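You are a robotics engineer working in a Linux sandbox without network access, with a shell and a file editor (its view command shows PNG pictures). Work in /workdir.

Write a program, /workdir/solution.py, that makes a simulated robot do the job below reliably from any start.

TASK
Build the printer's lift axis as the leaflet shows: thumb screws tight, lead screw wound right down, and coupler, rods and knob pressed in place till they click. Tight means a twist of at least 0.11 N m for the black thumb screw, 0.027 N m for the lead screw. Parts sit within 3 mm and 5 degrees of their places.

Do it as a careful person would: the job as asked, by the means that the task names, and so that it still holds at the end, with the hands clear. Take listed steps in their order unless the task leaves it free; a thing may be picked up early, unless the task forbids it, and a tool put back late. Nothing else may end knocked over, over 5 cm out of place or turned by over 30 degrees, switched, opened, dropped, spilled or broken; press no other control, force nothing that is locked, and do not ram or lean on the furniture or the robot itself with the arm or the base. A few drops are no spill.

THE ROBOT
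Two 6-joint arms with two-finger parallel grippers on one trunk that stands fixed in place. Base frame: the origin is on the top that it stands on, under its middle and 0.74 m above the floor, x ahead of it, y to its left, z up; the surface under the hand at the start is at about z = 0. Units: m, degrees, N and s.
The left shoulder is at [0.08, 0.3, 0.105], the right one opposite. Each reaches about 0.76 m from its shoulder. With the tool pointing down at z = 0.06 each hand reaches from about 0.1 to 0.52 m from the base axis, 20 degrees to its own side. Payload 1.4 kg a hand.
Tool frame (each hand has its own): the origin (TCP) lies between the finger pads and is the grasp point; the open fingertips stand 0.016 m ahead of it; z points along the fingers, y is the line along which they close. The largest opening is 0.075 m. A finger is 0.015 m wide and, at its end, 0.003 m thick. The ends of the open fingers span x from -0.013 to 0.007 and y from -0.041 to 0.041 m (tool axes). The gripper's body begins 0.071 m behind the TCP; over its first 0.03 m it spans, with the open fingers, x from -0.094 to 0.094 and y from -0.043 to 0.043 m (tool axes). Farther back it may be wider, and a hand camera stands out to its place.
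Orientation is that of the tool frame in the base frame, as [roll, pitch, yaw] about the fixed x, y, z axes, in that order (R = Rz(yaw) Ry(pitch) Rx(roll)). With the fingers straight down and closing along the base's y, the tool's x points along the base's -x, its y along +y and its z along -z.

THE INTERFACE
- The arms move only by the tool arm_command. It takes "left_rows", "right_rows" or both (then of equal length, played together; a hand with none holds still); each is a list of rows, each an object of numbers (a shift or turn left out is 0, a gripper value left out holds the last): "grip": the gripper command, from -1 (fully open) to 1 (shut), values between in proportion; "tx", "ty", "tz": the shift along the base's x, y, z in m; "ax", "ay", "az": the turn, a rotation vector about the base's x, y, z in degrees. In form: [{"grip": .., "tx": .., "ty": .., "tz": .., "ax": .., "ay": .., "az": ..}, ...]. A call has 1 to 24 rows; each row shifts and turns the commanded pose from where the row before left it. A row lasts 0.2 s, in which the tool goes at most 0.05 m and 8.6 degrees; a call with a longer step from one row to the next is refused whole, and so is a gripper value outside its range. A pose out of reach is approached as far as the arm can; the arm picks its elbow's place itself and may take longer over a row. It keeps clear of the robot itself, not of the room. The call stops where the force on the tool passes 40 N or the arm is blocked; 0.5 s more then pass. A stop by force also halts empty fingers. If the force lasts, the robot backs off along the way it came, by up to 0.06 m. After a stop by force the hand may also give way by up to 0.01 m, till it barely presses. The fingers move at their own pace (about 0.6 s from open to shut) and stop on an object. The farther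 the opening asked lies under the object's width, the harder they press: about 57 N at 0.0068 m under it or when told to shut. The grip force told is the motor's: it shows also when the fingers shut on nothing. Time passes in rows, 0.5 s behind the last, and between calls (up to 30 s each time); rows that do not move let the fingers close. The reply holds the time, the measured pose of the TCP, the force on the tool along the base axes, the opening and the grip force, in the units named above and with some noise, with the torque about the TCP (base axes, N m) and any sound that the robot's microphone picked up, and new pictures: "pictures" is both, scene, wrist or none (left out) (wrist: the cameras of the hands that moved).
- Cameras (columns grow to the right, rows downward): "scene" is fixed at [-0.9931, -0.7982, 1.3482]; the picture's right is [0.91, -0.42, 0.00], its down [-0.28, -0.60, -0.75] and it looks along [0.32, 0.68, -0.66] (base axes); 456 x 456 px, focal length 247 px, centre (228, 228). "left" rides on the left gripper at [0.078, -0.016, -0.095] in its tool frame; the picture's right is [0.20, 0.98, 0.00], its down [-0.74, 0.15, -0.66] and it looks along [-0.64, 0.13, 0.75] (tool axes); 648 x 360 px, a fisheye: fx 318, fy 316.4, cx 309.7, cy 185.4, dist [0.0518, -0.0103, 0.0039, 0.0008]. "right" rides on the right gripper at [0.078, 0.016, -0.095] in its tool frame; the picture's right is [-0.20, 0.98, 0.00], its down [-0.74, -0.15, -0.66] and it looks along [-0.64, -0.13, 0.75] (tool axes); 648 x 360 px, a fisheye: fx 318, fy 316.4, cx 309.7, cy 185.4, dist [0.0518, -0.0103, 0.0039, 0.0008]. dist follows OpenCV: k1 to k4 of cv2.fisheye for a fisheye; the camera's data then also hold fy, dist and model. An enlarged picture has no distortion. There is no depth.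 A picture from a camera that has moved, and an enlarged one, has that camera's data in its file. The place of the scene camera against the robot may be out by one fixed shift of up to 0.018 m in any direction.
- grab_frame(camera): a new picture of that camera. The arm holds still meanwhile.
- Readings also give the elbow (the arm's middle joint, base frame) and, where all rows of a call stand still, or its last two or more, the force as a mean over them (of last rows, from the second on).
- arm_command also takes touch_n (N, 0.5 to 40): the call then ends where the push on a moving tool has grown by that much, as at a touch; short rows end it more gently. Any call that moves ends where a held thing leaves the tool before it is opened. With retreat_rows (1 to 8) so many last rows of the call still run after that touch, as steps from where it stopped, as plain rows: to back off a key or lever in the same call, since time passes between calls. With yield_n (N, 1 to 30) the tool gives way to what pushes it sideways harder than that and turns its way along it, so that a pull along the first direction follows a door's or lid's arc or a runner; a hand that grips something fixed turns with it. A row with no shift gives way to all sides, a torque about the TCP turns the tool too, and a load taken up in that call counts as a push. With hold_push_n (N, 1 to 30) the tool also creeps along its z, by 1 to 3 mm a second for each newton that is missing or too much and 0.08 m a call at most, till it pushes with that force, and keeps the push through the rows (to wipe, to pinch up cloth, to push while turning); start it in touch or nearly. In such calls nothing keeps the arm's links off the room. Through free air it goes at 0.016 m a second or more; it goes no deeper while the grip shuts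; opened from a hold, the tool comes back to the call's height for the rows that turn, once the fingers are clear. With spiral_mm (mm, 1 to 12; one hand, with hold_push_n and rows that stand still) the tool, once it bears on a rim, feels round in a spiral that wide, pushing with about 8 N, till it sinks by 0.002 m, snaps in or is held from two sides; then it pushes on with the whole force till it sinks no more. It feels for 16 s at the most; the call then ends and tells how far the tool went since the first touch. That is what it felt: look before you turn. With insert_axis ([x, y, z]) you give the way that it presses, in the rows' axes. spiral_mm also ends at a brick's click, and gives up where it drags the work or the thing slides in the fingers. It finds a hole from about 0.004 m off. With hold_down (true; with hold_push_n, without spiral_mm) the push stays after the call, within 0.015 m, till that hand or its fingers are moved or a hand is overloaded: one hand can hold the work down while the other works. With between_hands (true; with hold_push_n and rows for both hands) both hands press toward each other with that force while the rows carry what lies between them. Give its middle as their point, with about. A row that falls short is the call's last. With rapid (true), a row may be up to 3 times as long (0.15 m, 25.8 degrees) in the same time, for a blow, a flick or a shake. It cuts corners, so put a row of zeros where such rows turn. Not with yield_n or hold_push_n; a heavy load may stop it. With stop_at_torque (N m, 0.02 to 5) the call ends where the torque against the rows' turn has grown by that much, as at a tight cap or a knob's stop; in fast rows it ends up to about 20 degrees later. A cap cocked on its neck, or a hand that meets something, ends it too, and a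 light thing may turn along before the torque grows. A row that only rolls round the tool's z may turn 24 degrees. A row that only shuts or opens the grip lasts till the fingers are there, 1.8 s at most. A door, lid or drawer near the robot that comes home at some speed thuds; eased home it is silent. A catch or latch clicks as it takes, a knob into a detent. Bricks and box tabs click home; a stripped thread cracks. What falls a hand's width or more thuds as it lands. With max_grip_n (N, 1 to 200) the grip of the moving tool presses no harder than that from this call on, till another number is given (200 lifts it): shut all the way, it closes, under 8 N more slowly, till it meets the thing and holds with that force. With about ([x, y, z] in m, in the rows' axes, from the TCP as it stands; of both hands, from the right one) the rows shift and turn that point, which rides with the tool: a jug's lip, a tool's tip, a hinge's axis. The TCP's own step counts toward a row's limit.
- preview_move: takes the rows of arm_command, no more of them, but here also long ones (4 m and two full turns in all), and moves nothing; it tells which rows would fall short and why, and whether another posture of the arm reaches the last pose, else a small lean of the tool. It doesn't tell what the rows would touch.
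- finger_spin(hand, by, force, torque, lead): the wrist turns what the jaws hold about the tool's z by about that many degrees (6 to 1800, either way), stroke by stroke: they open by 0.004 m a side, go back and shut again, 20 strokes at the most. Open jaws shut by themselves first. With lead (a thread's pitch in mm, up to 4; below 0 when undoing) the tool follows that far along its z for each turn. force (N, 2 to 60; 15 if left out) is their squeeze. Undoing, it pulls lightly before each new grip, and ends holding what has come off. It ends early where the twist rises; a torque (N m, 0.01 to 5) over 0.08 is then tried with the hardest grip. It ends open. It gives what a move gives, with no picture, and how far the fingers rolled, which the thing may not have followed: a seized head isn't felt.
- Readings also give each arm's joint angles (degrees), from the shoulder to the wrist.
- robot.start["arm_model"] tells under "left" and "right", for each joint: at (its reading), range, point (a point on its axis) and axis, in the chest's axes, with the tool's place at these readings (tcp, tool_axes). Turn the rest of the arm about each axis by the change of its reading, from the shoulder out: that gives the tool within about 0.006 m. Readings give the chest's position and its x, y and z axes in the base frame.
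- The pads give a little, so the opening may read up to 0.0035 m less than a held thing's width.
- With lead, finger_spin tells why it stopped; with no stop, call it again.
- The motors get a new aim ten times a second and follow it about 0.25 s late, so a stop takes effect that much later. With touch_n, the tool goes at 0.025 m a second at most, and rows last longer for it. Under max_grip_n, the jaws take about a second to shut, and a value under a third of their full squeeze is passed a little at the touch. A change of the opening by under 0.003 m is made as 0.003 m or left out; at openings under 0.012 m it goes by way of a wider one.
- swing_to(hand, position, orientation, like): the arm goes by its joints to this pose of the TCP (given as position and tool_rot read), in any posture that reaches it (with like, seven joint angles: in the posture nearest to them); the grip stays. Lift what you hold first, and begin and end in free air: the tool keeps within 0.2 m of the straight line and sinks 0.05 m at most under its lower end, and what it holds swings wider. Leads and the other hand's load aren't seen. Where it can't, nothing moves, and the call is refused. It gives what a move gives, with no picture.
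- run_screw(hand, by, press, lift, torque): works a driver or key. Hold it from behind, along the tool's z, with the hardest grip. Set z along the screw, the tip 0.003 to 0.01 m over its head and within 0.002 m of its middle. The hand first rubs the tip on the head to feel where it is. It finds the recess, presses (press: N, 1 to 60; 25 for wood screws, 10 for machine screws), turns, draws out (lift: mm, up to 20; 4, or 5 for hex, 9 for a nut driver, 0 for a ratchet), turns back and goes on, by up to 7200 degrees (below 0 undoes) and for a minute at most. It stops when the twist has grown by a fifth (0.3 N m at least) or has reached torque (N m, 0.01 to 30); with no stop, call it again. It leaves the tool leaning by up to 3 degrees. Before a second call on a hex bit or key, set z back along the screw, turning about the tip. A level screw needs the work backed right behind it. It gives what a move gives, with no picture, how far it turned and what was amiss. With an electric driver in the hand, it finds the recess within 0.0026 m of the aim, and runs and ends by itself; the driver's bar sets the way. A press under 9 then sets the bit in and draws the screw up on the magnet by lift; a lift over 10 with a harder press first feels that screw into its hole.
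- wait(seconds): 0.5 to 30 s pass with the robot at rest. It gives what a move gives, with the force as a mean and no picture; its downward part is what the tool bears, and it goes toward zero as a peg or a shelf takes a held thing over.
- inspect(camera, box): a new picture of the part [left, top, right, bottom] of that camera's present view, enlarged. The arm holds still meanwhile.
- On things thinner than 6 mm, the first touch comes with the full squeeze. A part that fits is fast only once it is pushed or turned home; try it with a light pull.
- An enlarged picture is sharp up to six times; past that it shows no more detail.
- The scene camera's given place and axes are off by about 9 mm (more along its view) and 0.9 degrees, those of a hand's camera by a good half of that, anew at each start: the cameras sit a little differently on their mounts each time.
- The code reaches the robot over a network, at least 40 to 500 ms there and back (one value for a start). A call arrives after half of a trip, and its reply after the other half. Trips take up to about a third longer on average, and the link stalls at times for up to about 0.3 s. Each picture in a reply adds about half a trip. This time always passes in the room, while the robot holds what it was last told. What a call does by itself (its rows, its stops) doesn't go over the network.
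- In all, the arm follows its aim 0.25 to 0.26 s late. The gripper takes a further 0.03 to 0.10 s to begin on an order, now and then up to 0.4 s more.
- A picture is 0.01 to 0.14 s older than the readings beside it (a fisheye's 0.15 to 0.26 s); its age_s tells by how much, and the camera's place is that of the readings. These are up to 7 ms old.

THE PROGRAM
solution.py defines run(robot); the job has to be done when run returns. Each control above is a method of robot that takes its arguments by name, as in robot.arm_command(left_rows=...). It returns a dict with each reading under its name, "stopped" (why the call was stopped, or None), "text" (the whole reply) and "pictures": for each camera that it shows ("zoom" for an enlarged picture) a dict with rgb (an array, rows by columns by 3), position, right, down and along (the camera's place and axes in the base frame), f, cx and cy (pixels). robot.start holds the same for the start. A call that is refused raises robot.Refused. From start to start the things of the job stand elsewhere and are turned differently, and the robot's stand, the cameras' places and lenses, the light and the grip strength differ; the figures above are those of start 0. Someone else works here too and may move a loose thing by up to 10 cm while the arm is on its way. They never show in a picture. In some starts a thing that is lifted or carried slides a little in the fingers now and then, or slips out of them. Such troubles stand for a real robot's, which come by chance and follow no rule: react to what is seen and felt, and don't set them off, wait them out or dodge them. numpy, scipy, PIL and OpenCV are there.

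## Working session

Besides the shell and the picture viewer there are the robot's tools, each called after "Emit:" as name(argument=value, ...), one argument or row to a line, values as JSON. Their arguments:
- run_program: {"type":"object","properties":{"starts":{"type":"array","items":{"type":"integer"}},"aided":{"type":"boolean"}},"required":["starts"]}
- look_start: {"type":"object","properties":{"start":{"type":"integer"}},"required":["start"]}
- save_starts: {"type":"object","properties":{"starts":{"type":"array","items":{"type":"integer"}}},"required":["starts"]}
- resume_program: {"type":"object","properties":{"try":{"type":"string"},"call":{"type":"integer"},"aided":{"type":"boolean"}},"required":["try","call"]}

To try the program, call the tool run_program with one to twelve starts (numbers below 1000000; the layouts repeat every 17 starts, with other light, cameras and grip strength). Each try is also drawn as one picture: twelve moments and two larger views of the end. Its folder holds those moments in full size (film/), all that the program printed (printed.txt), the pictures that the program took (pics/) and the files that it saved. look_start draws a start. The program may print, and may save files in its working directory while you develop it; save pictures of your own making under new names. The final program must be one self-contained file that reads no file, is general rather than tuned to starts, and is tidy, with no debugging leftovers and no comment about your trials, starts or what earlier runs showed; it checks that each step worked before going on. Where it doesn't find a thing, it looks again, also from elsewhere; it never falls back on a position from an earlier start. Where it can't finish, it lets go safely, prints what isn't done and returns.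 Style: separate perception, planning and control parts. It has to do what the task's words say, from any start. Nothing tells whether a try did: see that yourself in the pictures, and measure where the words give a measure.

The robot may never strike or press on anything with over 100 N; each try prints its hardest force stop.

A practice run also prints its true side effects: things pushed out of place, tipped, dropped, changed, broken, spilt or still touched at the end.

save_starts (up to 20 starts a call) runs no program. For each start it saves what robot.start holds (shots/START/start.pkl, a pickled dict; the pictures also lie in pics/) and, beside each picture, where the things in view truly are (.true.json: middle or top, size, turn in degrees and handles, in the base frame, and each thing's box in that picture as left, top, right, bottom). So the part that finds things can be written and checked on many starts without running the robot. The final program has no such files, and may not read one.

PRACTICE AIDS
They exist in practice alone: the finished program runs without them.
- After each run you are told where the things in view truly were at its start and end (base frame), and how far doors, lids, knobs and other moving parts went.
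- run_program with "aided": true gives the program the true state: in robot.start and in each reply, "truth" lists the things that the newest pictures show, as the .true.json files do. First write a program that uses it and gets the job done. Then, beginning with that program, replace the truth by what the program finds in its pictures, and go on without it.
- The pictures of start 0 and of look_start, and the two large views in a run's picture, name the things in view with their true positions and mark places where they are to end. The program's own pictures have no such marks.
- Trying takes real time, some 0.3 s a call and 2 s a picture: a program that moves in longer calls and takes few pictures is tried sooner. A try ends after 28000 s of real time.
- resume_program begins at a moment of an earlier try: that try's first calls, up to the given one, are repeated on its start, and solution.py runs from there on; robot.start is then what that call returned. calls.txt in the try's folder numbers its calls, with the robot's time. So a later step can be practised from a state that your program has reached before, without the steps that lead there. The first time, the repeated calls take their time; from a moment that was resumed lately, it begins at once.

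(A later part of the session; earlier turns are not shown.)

```bash
cd /workdir; wc -l dev/src/*; cat dev/ed.py; cat dev/src/i_skills.py
```

```text
   137 dev/src/a_geometry.py
   118 dev/src/b_shapes.py
   137 dev/src/b_tparts.py
   172 dev/src/c_robot.py
   266 dev/src/d_edges.py
   173 dev/src/e_belief.py
   312 dev/src/f_eyes.py
   149 dev/src/f_map.py
   220 dev/src/g_plan.py
   388 dev/src/g_tgrasp.py
   198 dev/src/h_control.py
   453 dev/src/i_skills.py
   264 dev/src/j_find.py
   233 dev/src/j_job.py
  3220 total
def path(f): return '/workdir/dev/'+(f if '/' in f or not f[1]=='_' else 'src/'+f)+('' if f.endswith('.py') else '.py')
def sub(f,*pairs):
    p=path(f);s=open(p).read()
    for a,b in zip(pairs[::2],pairs[1::2]):
        assert s.count(a)==1,(s.count(a),a)
        s=s.replace(a,b)
    open(p,'w').write(s)
def cut(f,a,b,new):
    p=path(f);s=open(p).read()
    assert s.count(a)==1,(s.count(a),a)
    i=s.index(a);j=s.index(b,i+1) if b else len(s);open(p,'w').write(s[:i]+new+s[j:])


# Joint angles of the left arm, high above everything, from which its camera sees its side of the table.
SURVEY_POSTURES = np.array([[-24, -14, 93, 79, 15, -52], [-52, -26, 101, 77, 27, -58], [-28, 4, 68, 67, 28, -107],
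                            [10, -30, 96, 77, 11, -71], [45, -35, 113, 75, 43, -101], [65, -5, 99, 71, 37, -105],
                            [52, -1, 77, 83, -11, 103], [10, -36, 96, 82, -32, 105]], float)
UNSEEN = [Block(shift(0.3, 0, 0.09), (1, 1, 0.09)), Block(shift(0.68, 0, 0.14), (0.3, 1, 0.135))]


def pecks_for(name):
    """Small changes of a part's pose by which it is tried at a narrow place, in their order."""
    near, far = ([shift(radius * np.cos(a), radius * np.sin(a)) for a in np.radians([0, 180, 90, 270]) + radius / MM]
                 for radius in (1.3 * MM, 2.4 * MM))
    turns = [turn(Z, angle) for angle in (1.6, -1.6, 3, -3) if symmetry_of(name)]
    return [np.eye(4)] * 2 + turns[:2] + near + turns[2:] + far


def mirrored(hand, q):
    return q * [SIDE[hand], 1, 1, 1, SIDE[hand], SIDE[hand]]


class Hands:
    """What the two arms can do with the parts."""

    def __init__(self, link, belief, eyes, planner):
        self.link, self.belief, self.eyes, self.planner = link, belief, eyes, planner
        self.arms, self.hold = {hand: Arm(link, belief, hand) for hand in HANDS}, {}

    # ---- Getting about

    def travel(self, hand, q, berth=0.018):
        arm = self.arms[hand]
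        space = self.planner.space(hand)
        for share in (1.0, 0.55, 0.25):
            route = space.route(arm.joints(), q, share * berth)
            if route is not None:
                for posture in route:
                    arm.follow([posture], min(0.6 if self.belief.held_by(hand) else 1.0, 2 * share), rest=int(np.array_equal(posture, q)))
                return
        self.belief.unlucky[hand].append(q)
        raise NoWay(f'the {hand} arm finds no free way')

    def rise(self, hand):
        """Lifts a hand from where it stands at the start, clear of what may be between its fingers."""
        arm = self.arms[hand]
        start = arm.pose()
        x, y = start[:2, 3]
        for place, tilt, pace in (((x, y, 0.14), 3, 0.5), ((x - 0.01, y, 0.23), 23, 1), ((min(x, 0.26), y, 0.23), 23, 1)):
            arm.glide(shift(*place) @ turn(Y, -tilt) @ frame(start[:3, :3]), pace=pace, rest=0)

    def assume(self, hand, posture):
        """Goes high above the table to a posture that is given for the left arm."""
        offsets = self.belief.errors[hand][0]
        q = np.clip(mirrored(hand, posture), LOWEST + offsets + 3, HIGHEST + offsets - 3)
        if np.abs(q - self.arms[hand].joints()).max() > 6:
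            self.travel(hand, q, 0.025)

    def park(self, hand):
        self.assume(hand, PARKED)

    def approach(self, hand, poses):
        """Goes to the first of these tool poses, with the other arm out of the way of them all."""
        q = self.belief.solve(hand, np.array(poses))
        if np.isnan(q).any():
            raise Setback('a pose is out of reach')
        mine, other = self.planner.body(hand, q), self.planner.body(OTHER[hand])
        if (cdist(mine[0], other[0]) - mine[1][:, None] - other[1]).min() < 0.04:
            self.park(OTHER[hand])
        try:
            self.travel(hand, q[0])
        except NoWay:
            self.park(OTHER[hand])
            self.travel(hand, q[0])

    def take_post(self, hand, postures, costs):
        """Goes to the best of some postures that can be reached; tells whether there was one."""
        for best in np.argsort(costs)[:4]:
            if self.planner.space(hand).route(self.arms[hand].joints(), postures[best]) is not None:
                self.travel(hand, postures[best])
                return True
        return False

    def watch(self, hand, target, others_postures, along=None):
        """Points a hand's camera at a spot, clear of where the other arm will work; tells whether it could."""
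        self.open_wide(hand)
        for way in (along, None) if along is not None else (None,):
            if self.take_post(hand, *self.planner.lookouts(hand, target, (0.22, 0.28, 0.35, 0.43), (20, 32, 45, 58), others_postures, along=way)):
                self.open_wide(hand)
                return True
        return False

    # ---- Taking and leaving

    def open_to(self, hand, opening):
        if abs(self.arms[hand].opening() - opening) > 0.0025:
            self.arms[hand].grip(opening, 200)

    def open_wide(self, hand):
        """Gets empty fingers out of their camera's view, if there is room."""
        if self.planner.space(hand, opening=FULL_OPENING).clearance(self.arms[hand].joints())[0] > 0.008:
            self.open_to(hand, FULL_OPENING)

    def take(self, name, move):
        arm, lift = self.arms[move.hand], self.planner.lift_for(name)
        self.grasp(name, move)
        arm.carry(WEIGHTS.get(kind_of(name), 0.2))
        arm.glide(moved(arm.pose(), lift * Z), pace=0.4)

    def grasp(self, name, move):
        hand, arm, hold, spin = move.hand, self.arms[move.hand], move.hold, move.spin
        for _ in range(4):
            self.belief.reframe(name, spin)
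            planned, doubts = self.belief.pose(name) @ move.grasp, resting_doubts(name, self.belief.pose(name))
            self.approach(hand, [hold.backed(planned), planned])
            self.open_to(hand, hold.width + hold.spare)
            seen = self.eyes.track([hand], name, doubts)
            if seen is False:
                raise Missing(name)
            goal = self.belief.pose(name) @ move.grasp
            if norm(goal[:3, 3] - planned[:3, 3]) < 0.008 and angle_between(goal[:3, 1], planned[:3, 1]) < 10:
                break
            (cost,), (spin,) = self.planner.taking(hand, name, self.belief.pose(name), hold, move.grasp[None])
            if cost == np.inf:
                raise Setback(f'the {name} has moved')
        else:
            raise Setback(f'the {name} does not lie still')
        arm.glide(hold.backed(goal, 0.35), PINCH)
        if self.eyes.track([hand], name, doubts[:2] if is_lying(self.belief.pose(name)) or not seen else doubts[:1]) is False:
            arm.glide(hold.backed(goal), PINCH)
            raise Missing(name)
        self.close_on(hand, name, hold, move.grasp)

    def close_on(self, hand, name, hold, grasp):
        arm, goal = self.arms[hand], self.belief.pose(name) @ grasp
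        arm.glide(goal, PINCH, pace=0.3)
        arm.settle(goal, PINCH, 0.0007)
        arm.grip(0.0, 200)
        TRACE('gripped', name=name, w=arm.opening(), miss=(arm.miss(goal, PINCH) * 1e3).round(1))
        self.hold[hand] = hold
        if not self.holds(hand):
            self.open_to(hand, hold.width + hold.spare)
            arm.glide(hold.backed(goal), PINCH)
            raise Missing(name)
        self.belief.hang(name, hand)
        self.belief.reframe(name, grasp @ inverse(squared(grasp)))
        grasp = squared(grasp)
        self.belief.loosen(name, carried(grasp, spread([0.5, 2, 0.3], [2, 1, 2], PINCH)))
        self.belief.constrain(hand, name, inverse(grasp), np.linalg.inv(carried(grasp, spread([99, 0.25, 99], [0.3, 99, 0.3], PINCH))))

    def holds(self, hand):
        width = self.hold[hand].width
        return -min(0.0045, 0.6 * width) < self.arms[hand].opening() - width < 0.0012

    def let_go(self, hand, name, parent):
        arm = self.arms[hand]
        arm.grip(self.hold[hand].width + SPARE_TO_LEAVE, 200)
        self.belief.hang(name, parent)
        arm.carry(0.0)
        arm.glide(self.hold[hand].backed(arm.pose()))

    def dropped(self, hand):
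        """The part that has slipped out of a hand, if any."""
        name = self.belief.held_by(hand)
        if name:
            self.link.call('wait', seconds=1.0)
            if self.arms[hand].opening() < 0.5 * self.hold[hand].width:
                self.belief.hang(name, 'base')
                self.arms[hand].carry(0.0)
                return name
        return None


class NoWay(Setback):
    """An arm is hemmed in."""


class BadGrasp(Setback):
    """A part has to be set down and taken anew."""


class Missing(Setback):
    """A part is not where it was thought to be."""

    def __init__(self, name):
        super().__init__(f'the {name} is not where it was')
        self.name = name


def resting_doubts(name, pose):
    """By how much a part at rest may have shifted and turned about the vertical: a little, more, and more yet if it can roll."""
    if symmetry_of(name) or is_lying(pose):
        turns = np.array([0.02, 0.02, 1.0])
    else:
        turns = np.array([0.5, 0.5, 0.02]) if kind_of(name) in ('rod', 'lead screw', 'screw') else np.full(3, 0.02)
    level = inverse(pose) @ frame(origin=apply(pose, heart_of(name)))
    doubts = [carried(level, spread([size, size, 0.05], turns * size)) for size in (1.0, 6.0)]
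    if is_lying(pose) and not symmetry_of(name):
        doubts.append(carried(level @ turn(Z, heading(pose[:3, 2])), spread([6, 18, 0.05], turns * 14)))
    return doubts


class Fitting:
    """Brings one held part onto its seat, watched by both cameras."""

    def __init__(self, hands, hand, name, seat, in_place=False):
        self.hands, self.belief, self.eyes, self.link = hands, hands.belief, hands.eyes, hands.link
        self.hand, self.arm, self.name, self.seat = hand, hands.arms[hand], name, seat
        self.grasp, self.offset, self.cameras = inverse(self.belief.local[name]), np.eye(4), [hand]
        self.clicks = self.link.clicks
        if in_place:
            yaw = yaw_of(inverse(seat.pose) @ self.belief.relative(seat.parent, name)[0])
            self.goal, self.lowest = seat.pose @ turn(Z, yaw - (wrap(yaw, 360 / symmetry_of(name)) if symmetry_of(name) else 0)), 0.0
            return
        cost, spins, heights = hands.planner.leaving(hand, name, seat, hands.hold[hand], self.grasp[None])
        if not np.isfinite(cost[0]):
            raise BadGrasp(f'the {name} cannot reach its place in this grasp')
        self.goal, self.lowest = seat.pose @ spins[0], heights[0]

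    def place(self, height=0.0):
        """The pose that the part is to have at some height over its seat, shifted as its guides are there."""
        pose, strays = moved(self.belief.pose(self.seat.parent) @ self.goal, height * Z), []
        for guide in self.seat.guides:
            level = np.clip(self.goal[2, 3] + height - SEATS[guide].pose[2, 3], 0, top_of(guide)[2])
            strays.append(apply(self.belief.pose(guide) - self.belief.pose('foot') @ SEATS[guide].pose, level * Z))
        return moved(pose, np.mean(strays, 0) * [1, 1, 0]) if strays else pose

    def tool(self, height):
        return self.place(height) @ self.offset @ inverse(self.belief.local[self.name])

    def tip(self):
        return self.belief.local[self.name][:3, 3]

    def height(self):
        return self.belief.pose(self.name)[2, 3] - self.place()[2, 3]

    def go(self, height, pace=0.4, **options):
        reply = self.arm.glide(self.tool(height), self.tip(), pace, **options)
        if not self.hands.holds(self.hand):
            raise Setback(f'the {self.name} is not in the fingers as it was')
        return reply

    def arrive(self):
        stations = [self.tool(height) for height in (self.seat.top + HOVER, self.lowest)]
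        stations.append(self.hands.hold[self.hand].backed(stations[-1]))
        target = self.place()[:3, 3] + (self.seat.top + 0.006) * Z
        along = stations[0][:3, 1] if is_long(self.name) else None
        postures = self.belief.solve(self.hand, np.array(stations))
        if self.seat.parent != 'base' and self.hands.watch(OTHER[self.hand], target, postures, along):
            self.cameras.append(OTHER[self.hand])
        self.hands.approach(self.hand, stations)

    def look(self):
        parent = self.seat.parent
        if parent != 'base' and self.eyes.track(self.cameras[::-1], parent, resting_doubts(parent, np.eye(4))) is False:
            raise Missing(parent)
        for guide in self.seat.guides:
            self.eyes.track(self.cameras, guide, [spread([0.2, 0.2, 0.05], [0.1, 0.1, 0.3 * bool(symmetry_of(guide))])])
        slides = [carried(self.grasp, spread(np.array([1, 0.2, 1]) * size, np.array([0.2, 2, 0.2]) * size, PINCH)) for size in (0.7, 4)]
        self.eyes.track(self.cameras[::-1] if is_long(self.name) else self.cameras, self.name, slides)

    def enter(self, entry):
        """Feels the part past a narrow place."""
        depth = min(0.006, entry - self.lowest + 0.003)
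        for attempt, offset in enumerate(pecks_for(self.name)):
            if attempt:
                self.go(entry + 0.005)
            if attempt < 2 and entry == self.seat.top or attempt == 1:
                self.look()
            self.offset = offset
            self.go(entry + 0.004)
            miss = self.arm.settle(self.tool(entry + 0.002), self.tip())
            if miss > 0.005:
                break
            self.go(entry - depth, 0.12, push=0.0)
            TRACE('enter', name=self.name, attempt=attempt, miss=miss * 1e3, past=(entry - self.height()) * 1e3, F=self.link.force(self.hand))
            if self.height() < entry - min(0.003, entry - self.lowest - 0.001):
                return
        raise Setback(f'the {self.name} does not go in')

    def lower(self):
        """Brings the part down to where it is let go; where that fails, it is drawn out again."""
        try:
            if not len(self.seat.entries):
                self.look()
                self.go(self.lowest + 0.006)
                self.arm.settle(self.tool(self.lowest + 0.004), self.tip())
            for entry in self.seat.entries[self.seat.entries > self.lowest]:
                self.enter(entry)
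            floor = max(self.lowest, self.seat.rest)
            self.go(floor + 0.002, 0.3, push=0.0)
            self.go(floor - 0.002 * (self.lowest <= self.seat.rest), 0.15, push=0.0)
            TRACE('lowered', name=self.name, height=self.height() * 1e3, floor=floor * 1e3, F=self.link.force(self.hand))
            if self.height() > max(floor, self.seat.rest + self.seat.fall) + 0.006:
                raise Setback(f'the {self.name} sticks above its place')
        except Setback:
            if self.hands.holds(self.hand):
                self.arm.glide(moved(self.arm.pose(), max(0.001, self.seat.top + HOVER - self.height()) * Z), pace=0.3)
            raise

    def stir(self):
        """Moves the part about on its seat by a little, and leaves it in the middle."""
        self.look()
        height = self.height()
        for self.offset in pecks_for(self.name)[1:8] + [np.eye(4)]:
            self.go(height, 0.2, push=0.0, rest=2)

    def clicked(self):
        return self.link.clicks > self.clicks

    def press(self):
        """Pushes harder step by step till the part clicks."""
        for push in np.arange(4, min(34, strongest_push(self.hand, self.arm.joints())), 3):
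            if self.clicked() or self.go(self.height(), 0.25, push=push, rest=2)['stopped']:
                break
            TRACE('press', push=push, height=self.height() * 1e3, F=self.link.force(self.hand), lat=(self.arm.miss(self.tool(0), self.tip())[:2] * 1e3).round(1))
        self.go(self.height(), 0.4, push=0.0)

    def release(self):
        """Lets the part go, and notes where it should now lie."""
        try:
            self.hands.let_go(self.hand, self.name, self.seat.parent)
        finally:
            pose = moved(self.goal, self.seat.rest * (not self.clicked()) * Z)
            doubt = spread([0.7, 0.7, 2], [1, 1, 0.01 + bool(symmetry_of(self.name))])
            self.belief.put(self.name, self.seat.parent, pose, doubt if self.seat.parent != 'base' else 4 * resting_doubts(self.name, pose)[0])


class Winding:
    """Turns a screw home stroke by stroke."""

    def __init__(self, hands, name):
        self.hands, self.belief, self.eyes, self.link = hands, hands.belief, hands.eyes, hands.link
        self.name, self.thread = name, SEATS[name].thread
        plan = hands.planner.strokes(name, SEATS[name])
        if plan is None:
            raise Setback(f'no hand can turn the {name}')
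        self.hand, self.grasp, self.angles, self.door = plan
        self.arm, self.cameras, self.strokes = hands.arms[self.hand], [self.hand], 0
        self.opening = self.thread.hold.width + self.thread.hold.spare
        hands.hold[self.hand] = self.thread.hold

    def __enter__(self):
        stations = [self.thread.hold.backed(self.tool(self.door))] + [self.tool(angle) for angle in self.angles[::3]]
        target = apply(self.tool(self.door), PINCH)
        if self.hands.watch(OTHER[self.hand], target, self.belief.solve(self.hand, np.array(stations))):
            self.cameras.append(OTHER[self.hand])
        self.hands.approach(self.hand, stations)
        self.hands.open_to(self.hand, self.opening)
        self.look()
        self.arm.glide(self.tool(self.door), PINCH)
        return self

    def __exit__(self, *_):
        self.hands.open_to(self.hand, self.opening)
        self.swing(self.door)
        self.arm.glide(self.thread.hold.backed(self.arm.pose()))

    def height(self):
        return self.hands.planner.misfit(self.name)[0][2]

    def tool(self, angle, sunk=0.0):
        above = max(0.0, self.height() - self.thread.follow) + sunk
        pinch = apply(self.grasp, PINCH)[2] * Z
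        return frame(origin=apply(self.belief.pose(self.name), pinch - above * Z) - pinch) @ turn(Z, angle) @ self.grasp

    def angle(self):
        middle = self.angles.mean()
        return middle + wrap(yaw_of(self.arm.pose() @ inverse(self.grasp)) - middle)

    def look(self):
        if self.eyes.track(self.cameras, 'foot', resting_doubts('foot', np.eye(4))) is False:
            raise Missing('foot')
        doubts = [spread([0.05, 0.05, size], 0.01) for size in ((0.01,) if is_long(self.name) else (0.6, 4.0))]
        if self.eyes.track(self.cameras, self.name, doubts) is False:
            raise Missing(self.name)

    def arc(self, end):
        start = self.angle()
        return np.linspace(start, end, 2 + int(abs(end - start) / 10))[1:]

    def swing(self, end):
        self.arm.follow(self.arm.postures([self.tool(angle) for angle in self.arc(end)]))

    def stroke(self, **options):
        """Takes a new grip and turns; gives the angle, the twist at its end, and whether something stopped it."""
        self.swing(self.angles[0])
        self.strokes += 1
        if self.strokes % 3 == 0:
            self.look()
        self.arm.settle(self.tool(self.angles[0]), PINCH, 0.0008, 3)
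        self.arm.grip(0.0, self.thread.squeeze)
        if not self.hands.holds(self.hand):
            raise Missing(self.name)
        start, angles = self.angle(), self.arc(self.angles[-1])
        sinks = np.minimum(self.thread.pitch * (start - angles) / 360, max(0.0, self.height() + 0.001))
        reply = self.arm.follow(self.arm.postures([self.tool(*aim) for aim in zip(angles, sinks)]), 0.9, push=0.5, **options)
        turned, twist = start - self.angle(), self.link.readings[self.hand + '_moment'][2]
        self.belief.reframe(self.name, shift(z=-min(sinks[-1], self.thread.pitch * turned / 360)))
        TRACE('stroke', name=self.name, height=self.height() * 1e3, turned=turned, twist=twist, F=self.link.force(self.hand), miss=(self.arm.miss(self.tool(self.angle()), PINCH) * 1e3).round(1))
        self.arm.glide(self.tool(self.angle() + 2), PINCH, push=0.0, rest=0)
        self.arm.grip(self.opening, 200)
        return turned, twist, reply['stopped']

    def degrees_left(self):
        return 360 * max(0.0, self.height()) / self.thread.pitch

    def till_stopped(self, times):
        """Winds till the twist has ended so many strokes in a row."""
        allowance, stops = 1.5 * self.degrees_left() + 1500, 0
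        while stops < times:
            turned, _, stopped = self.stroke(stop_at_torque=self.thread.twist)
            stops, allowance = stops + 1 if stopped else 0, allowance - max(turned, 60)
            if allowance < 0:
                raise Setback(f'the {self.name} does not come tight')

    def till_slipping(self):
        """Winds all the way down and on till the fingers slip on the screw, which they do at more than its twist."""
        left, twists = self.degrees_left(), []
        while left > 0:
            turned, twist, _ = self.stroke()
            left -= max(turned, 20)
            twists.append(twist)
        free, felt = np.median(twists[:-1]) if len(twists) > 3 else 0.0, 0
        for _ in range(5):
            felt += self.stroke()[1] > free + self.thread.twist
            if felt == 2:
                return
        raise Setback(f'the {self.name} does not come tight')


def seat_at(x, y, z, yaw=0.0):
    return shift(x * MM, y * MM, z * MM) @ turn(Z, yaw)


THUMB_THREAD = Thread(0.8, Hold(17, (28, 29.5), spare=9), squeeze=45, twist=0.15, follow=6)
LEAD_THREAD = Thread(8, Hold(8, (128, 120, 112, 104), spare=14, way_out=SIDEWAYS), squeeze=30, twist=0.04)
SEATS = {
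    'motor': Seat(seat_at(0, 0, 8), [20]),
    'strap': Seat(seat_at(0, 0, 46, 90), [22, 2], ['motor']),
    'screw 1': Seat(seat_at(0, POST_Y, 36.7), [17.5], ['strap'], rest=5.3, fall=5, thread=THUMB_THREAD),
    'screw 2': Seat(seat_at(0, -POST_Y, 36.7), [17.5], ['strap'], rest=5.3, fall=5, thread=THUMB_THREAD),
    'coupler': Seat(seat_at(0, 0, 57.5), [10.5], ['motor'], rest=2, push=16),
    'rod 1': Seat(seat_at(ROD_X, 0, 8), [20], rest=2, push=20),
    'rod 2': Seat(seat_at(-ROD_X, 0, 8), [20], rest=2, push=20),
    'sleeve 1': Seat(seat_at(ROD_X, 0, 28), [150], ['rod 1'], fall=46),
    'sleeve 2': Seat(seat_at(-ROD_X, 0, 28), [150], ['rod 2'], fall=46),
    'carriage': Seat(seat_at(0, 0, 88), [90], ['rod 1', 'rod 2'], fall=46),
    'bushing 1': Seat(seat_at(ROD_X, 0, 89), [89], ['rod 1'], rest=15, fall=10),
    'bushing 2': Seat(seat_at(-ROD_X, 0, 89), [89], ['rod 2'], rest=15, fall=10),
    'lead screw': Seat(seat_at(0, 0, 70.5), [37.5], ['carriage'], rest=32, thread=LEAD_THREAD),
    'top block': Seat(seat_at(0, 0, 166), [39.5, 12], ['rod 1', 'rod 2', 'lead screw'], fall=5),
    'knob': Seat(seat_at(0, 0, 193.5), [12], ['lead screw'], rest=2, push=16),
}
```

```bash
cd /workdir; cat dev/src/h_control.py
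```

```text
# ======================================================================================
# Control
# ======================================================================================

class Setback(Exception):
    """Something did not go as planned; the step may be tried again."""


class Link:
    """Talks to the robot and keeps its newest readings."""

    def __init__(self, robot, belief):
        self.robot, self.belief = robot, belief
        self.readings, self.clicks = {}, 0
        self.take(robot.start)

    def take(self, reply):
        self.readings.update(reply)
        self.clicks += any(line.startswith('heard') and ('snap' in line or 'click' in line) for line in reply['text'].splitlines())
        for hand in HANDS:
            if hand + '_position' in reply:
                q = solve_joints(hand, self.read_pose(hand))
                coarse = joints_of(hand, reply[hand + '_joint angles'])
                self.belief.note_joints(hand, q if np.abs(q - coarse).max() < 0.5 else coarse)
        return reply

    def call(self, control, **arguments):
        try:
            reply = getattr(self.robot, control)(**arguments)
        except self.robot.Refused as refusal:
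            self.belief.shyness += 0.005 * ('body' in str(refusal))
            raise Setback(f'{control} was refused: {refusal}') from refusal
        TRACE('call', control=control, arguments=arguments, reply=reply)
        return self.take(reply)

    def picture(self, hand, box=None):
        if box is None:
            return self.call('grab_frame', camera=hand)['pictures'][hand]
        return self.call('inspect', camera=hand, box=box)['pictures']['zoom']

    def read_pose(self, hand):
        axes = Rotation.from_euler('xyz', self.readings[hand + '_tool_rot'], degrees=True).as_matrix()
        return frame(axes, self.readings[hand + '_position'])

    def opening(self, hand):
        return self.readings[hand + '_gripper_width']

    def force(self, hand):
        return np.array(self.readings[hand + '_wrist_force'])

    def clock(self):
        return self.readings['clock']


def row_between(A, B):
    shift_, turn_ = B[:3, 3] - A[:3, 3], np.degrees(to_twist(frame(B[:3, :3] @ A[:3, :3].T))[3:])
    return dict(zip(('tx', 'ty', 'tz', 'ax', 'ay', 'az'), map(float, np.r_[shift_, turn_])))


def grip_for(opening):
    return float(np.clip(1 - opening / 0.0378, -1, 1)) if opening < FULL_OPENING - 0.001 else -1.0


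class Arm:
    """Moves one hand to true poses.

    The joints are springs with friction, so each is aimed ahead by its slack and by what the load
    and the wanted push bend it."""

    USUAL_SLACK = np.array([0.2, 0.3, 0.45, 0.38, 0.36, 0.4])
    USUAL_TRAIL = np.array([0.0, 0.17, -0.3, 0.12, -0.1, 0.0])

    def __init__(self, link, belief, hand):
        self.link, self.belief, self.hand = link, belief, hand
        self.aim = belief.reading[hand].copy()
        self.trail, self.slack = self.USUAL_TRAIL.copy(), self.USUAL_SLACK.copy()
        self.weight = self.push = 0.0

    def joints(self):
        return self.belief.true_joints(self.hand)

    def pose(self):
        return self.belief.pose(self.hand)

    def opening(self):
        return self.link.opening(self.hand)

    def carry(self, weight):
        self.weight = self.belief.load[self.hand] = weight

    def send(self, aims, grip=None, rest=0, **options):
        """Plays one row for each aim of the joints; gives the last reply."""
        poses = tool_at(self.hand, np.vstack([self.aim, aims]))
        rows = [row_between(A, B) for A, B in zip(poses, poses[1:])] + [{} for _ in range(rest)]
        if grip is not None:
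            rows[0]['grip'] = grip
        for first in range(0, len(rows), 24):
            reply = self.link.call('arm_command', **{self.hand + '_rows': rows[first:first + 24]}, **options)
            if 'out of reach' in reply['text']:
                self.find_aim()
                return {**reply, 'stopped': 'a pose was out of reach'}
            if reply['stopped']:
                self.lose_aim()
                return reply
        self.aim = aims[-1].copy()
        return reply

    def lose_aim(self):
        self.aim, self.push = self.belief.reading[self.hand].copy(), 0.0
        self.belief.load[self.hand] = self.weight

    def find_aim(self):
        """Sets the motors' aim to where the arm stands."""
        self.lose_aim()
        self.link.call('swing_to', hand=self.hand, position=self.link.readings[self.hand + '_position'],
                       orientation=self.link.readings[self.hand + '_tool_rot'], like=self.link.readings[self.hand + '_joint angles'])

    def follow(self, path, pace=1.0, grip=None, rest=1, push=None, twist=0.0, **options):
        """Goes through true postures from where the arm stands.

        A push (N, downward) is given where the hand touches something, a twist (N m) turns it about the vertical."""
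        path = np.vstack([self.joints(), path])
        start = self.belief.reading[self.hand]
        fine = np.linspace(0, len(path) - 1, max(40, 4 * len(path)))
        path = np.c_[tuple(np.interp(fine, np.arange(len(path)), joint) for joint in path.T)]
        ahead = path[np.minimum(np.arange(len(path)) + 10, len(path) - 1)]
        behind = path[np.maximum(np.arange(len(path)) - (30 if len(fine) == 40 else 10), 0)]
        way = np.where(np.abs(ahead - behind) > 0.025, np.sign(ahead - behind), 0.0)
        pushes = np.interp(np.arange(len(path)), [0, 39], [self.push, push or 0.0])
        self.push = push or 0.0
        self.belief.load[self.hand] = self.weight - self.push
        readings = self.belief.readings_for(self.hand, path, np.where(way == 0, self.belief.play[self.hand], way))
        bend = yielding(self.hand, path, self.weight - pushes)
        bend -= twist * joint_twists(chain(self.hand, path[-1]))[5] / STIFFNESS
        aims = np.clip(readings + self.trail + way * self.slack - bend, LOWEST - [0, 0, 20, 0, 0, 0], HIGHEST)
        reply = self.send(self.paced(aims, pace), grip, rest, **options)
        if push is None:
            if reply['stopped']:
                raise Setback(f'the {self.hand} arm stopped: {reply["stopped"]}')
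            self.learn_friction(way[-1], self.belief.reading[self.hand] - start, readings[-1] - start)
        return reply

    def paced(self, aims, pace):
        """Picks the aims that make rows of even length, with a gentle start and end."""
        aims = np.vstack([np.linspace(self.aim, aims[0], 12), aims[1:]])
        poses = tool_at(self.hand, aims)
        steps = np.linalg.norm(np.diff(poses[:, :3, 3], axis=0), axis=1) / 0.042
        turns = np.linalg.norm(np.diff(poses[:, :3, :3], axis=0), axis=(1, 2)) / np.sqrt(2) / np.radians(7.4)
        rows = np.r_[0, np.cumsum(np.maximum(steps, turns) / pace + 1e-9)]
        count = int(np.ceil(rows[-1]))
        lengths = np.r_[0.6, np.ones(count - 1), 0.4] if rows[-1] > 0.6 else np.ones(1)
        marks = np.cumsum(lengths) / lengths.sum() * rows[-1]
        return np.c_[tuple(np.interp(marks, rows, joint) for joint in aims.T)]

    def learn_friction(self, way, went, asked):
        short = np.clip(asked - went, -0.7, 0.7)
        stuck = np.abs(went) < 0.05
        short = np.where(stuck, way * np.minimum(np.abs(asked), 0.15), short)
        self.trail = np.clip(self.trail + 0.3 * short, self.USUAL_TRAIL - 1.2, self.USUAL_TRAIL + 1.2)
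        self.slack = np.clip(self.slack + 0.05 * way * short, 0.3 * self.USUAL_SLACK, 2 * self.USUAL_SLACK)

    def line(self, goal, point=(0, 0, 0)):
        """Postures that carry a point of the tool straight to where it lies at the goal pose."""
        at = shift(*point)
        A, B = self.pose() @ at, goal @ at
        twist = to_twist(inverse(A) @ B)
        count = 1 + int(max(norm(twist[:3]) / 0.006, np.degrees(norm(twist[3:])) / 3))
        return self.postures([between(A, B, share) @ inverse(at) for share in np.arange(1, count + 1) / count])

    def postures(self, poses):
        path = self.belief.solve(self.hand, np.array(poses))
        beyond = np.maximum(LOWEST - path, path - HIGHEST) + self.belief.errors[self.hand][0] * np.sign(-path)
        if not (beyond < 3).all() or np.abs(np.diff(np.vstack([self.joints(), path]), axis=0)).max() > 40:
            raise Setback('a pose is out of reach')
        return path

    def glide(self, goal, point=(0, 0, 0), pace=0.5, **options):
        return self.follow(self.line(goal, point), pace, **options)

    def miss(self, goal, point):
        return apply(self.pose(), point) - apply(goal, point)

    def settle(self, goal, point=(0, 0, 0), within=0.0005, tries=10):
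        """Corrects the pose till a point of the tool is over its place; gives the sideways miss."""
        for attempt in range(tries):
            miss = self.miss(goal, point)
            TRACE('settle', miss=(miss * 1e3).round(1), dq=(self.joints() - self.belief.solve(self.hand, goal)).round(2))
            if norm(miss * [1, 1, 0.4]) < within * (1 + 0.1 * attempt) and norm(to_twist(inverse(goal) @ self.pose())[3:]) < 0.015:
                break
            self.glide(goal, point, rest=0)
        TRACE('settled', q=self.belief.reading[self.hand], F=self.link.force(self.hand))
        return norm(self.miss(goal, point)[:2])

    def grip(self, opening, force=None):
        limit = {} if force is None else {'max_grip_n': force}
        return self.link.call('arm_command', **{self.hand + '_rows': [{'grip': grip_for(opening)}]}, **limit)
```

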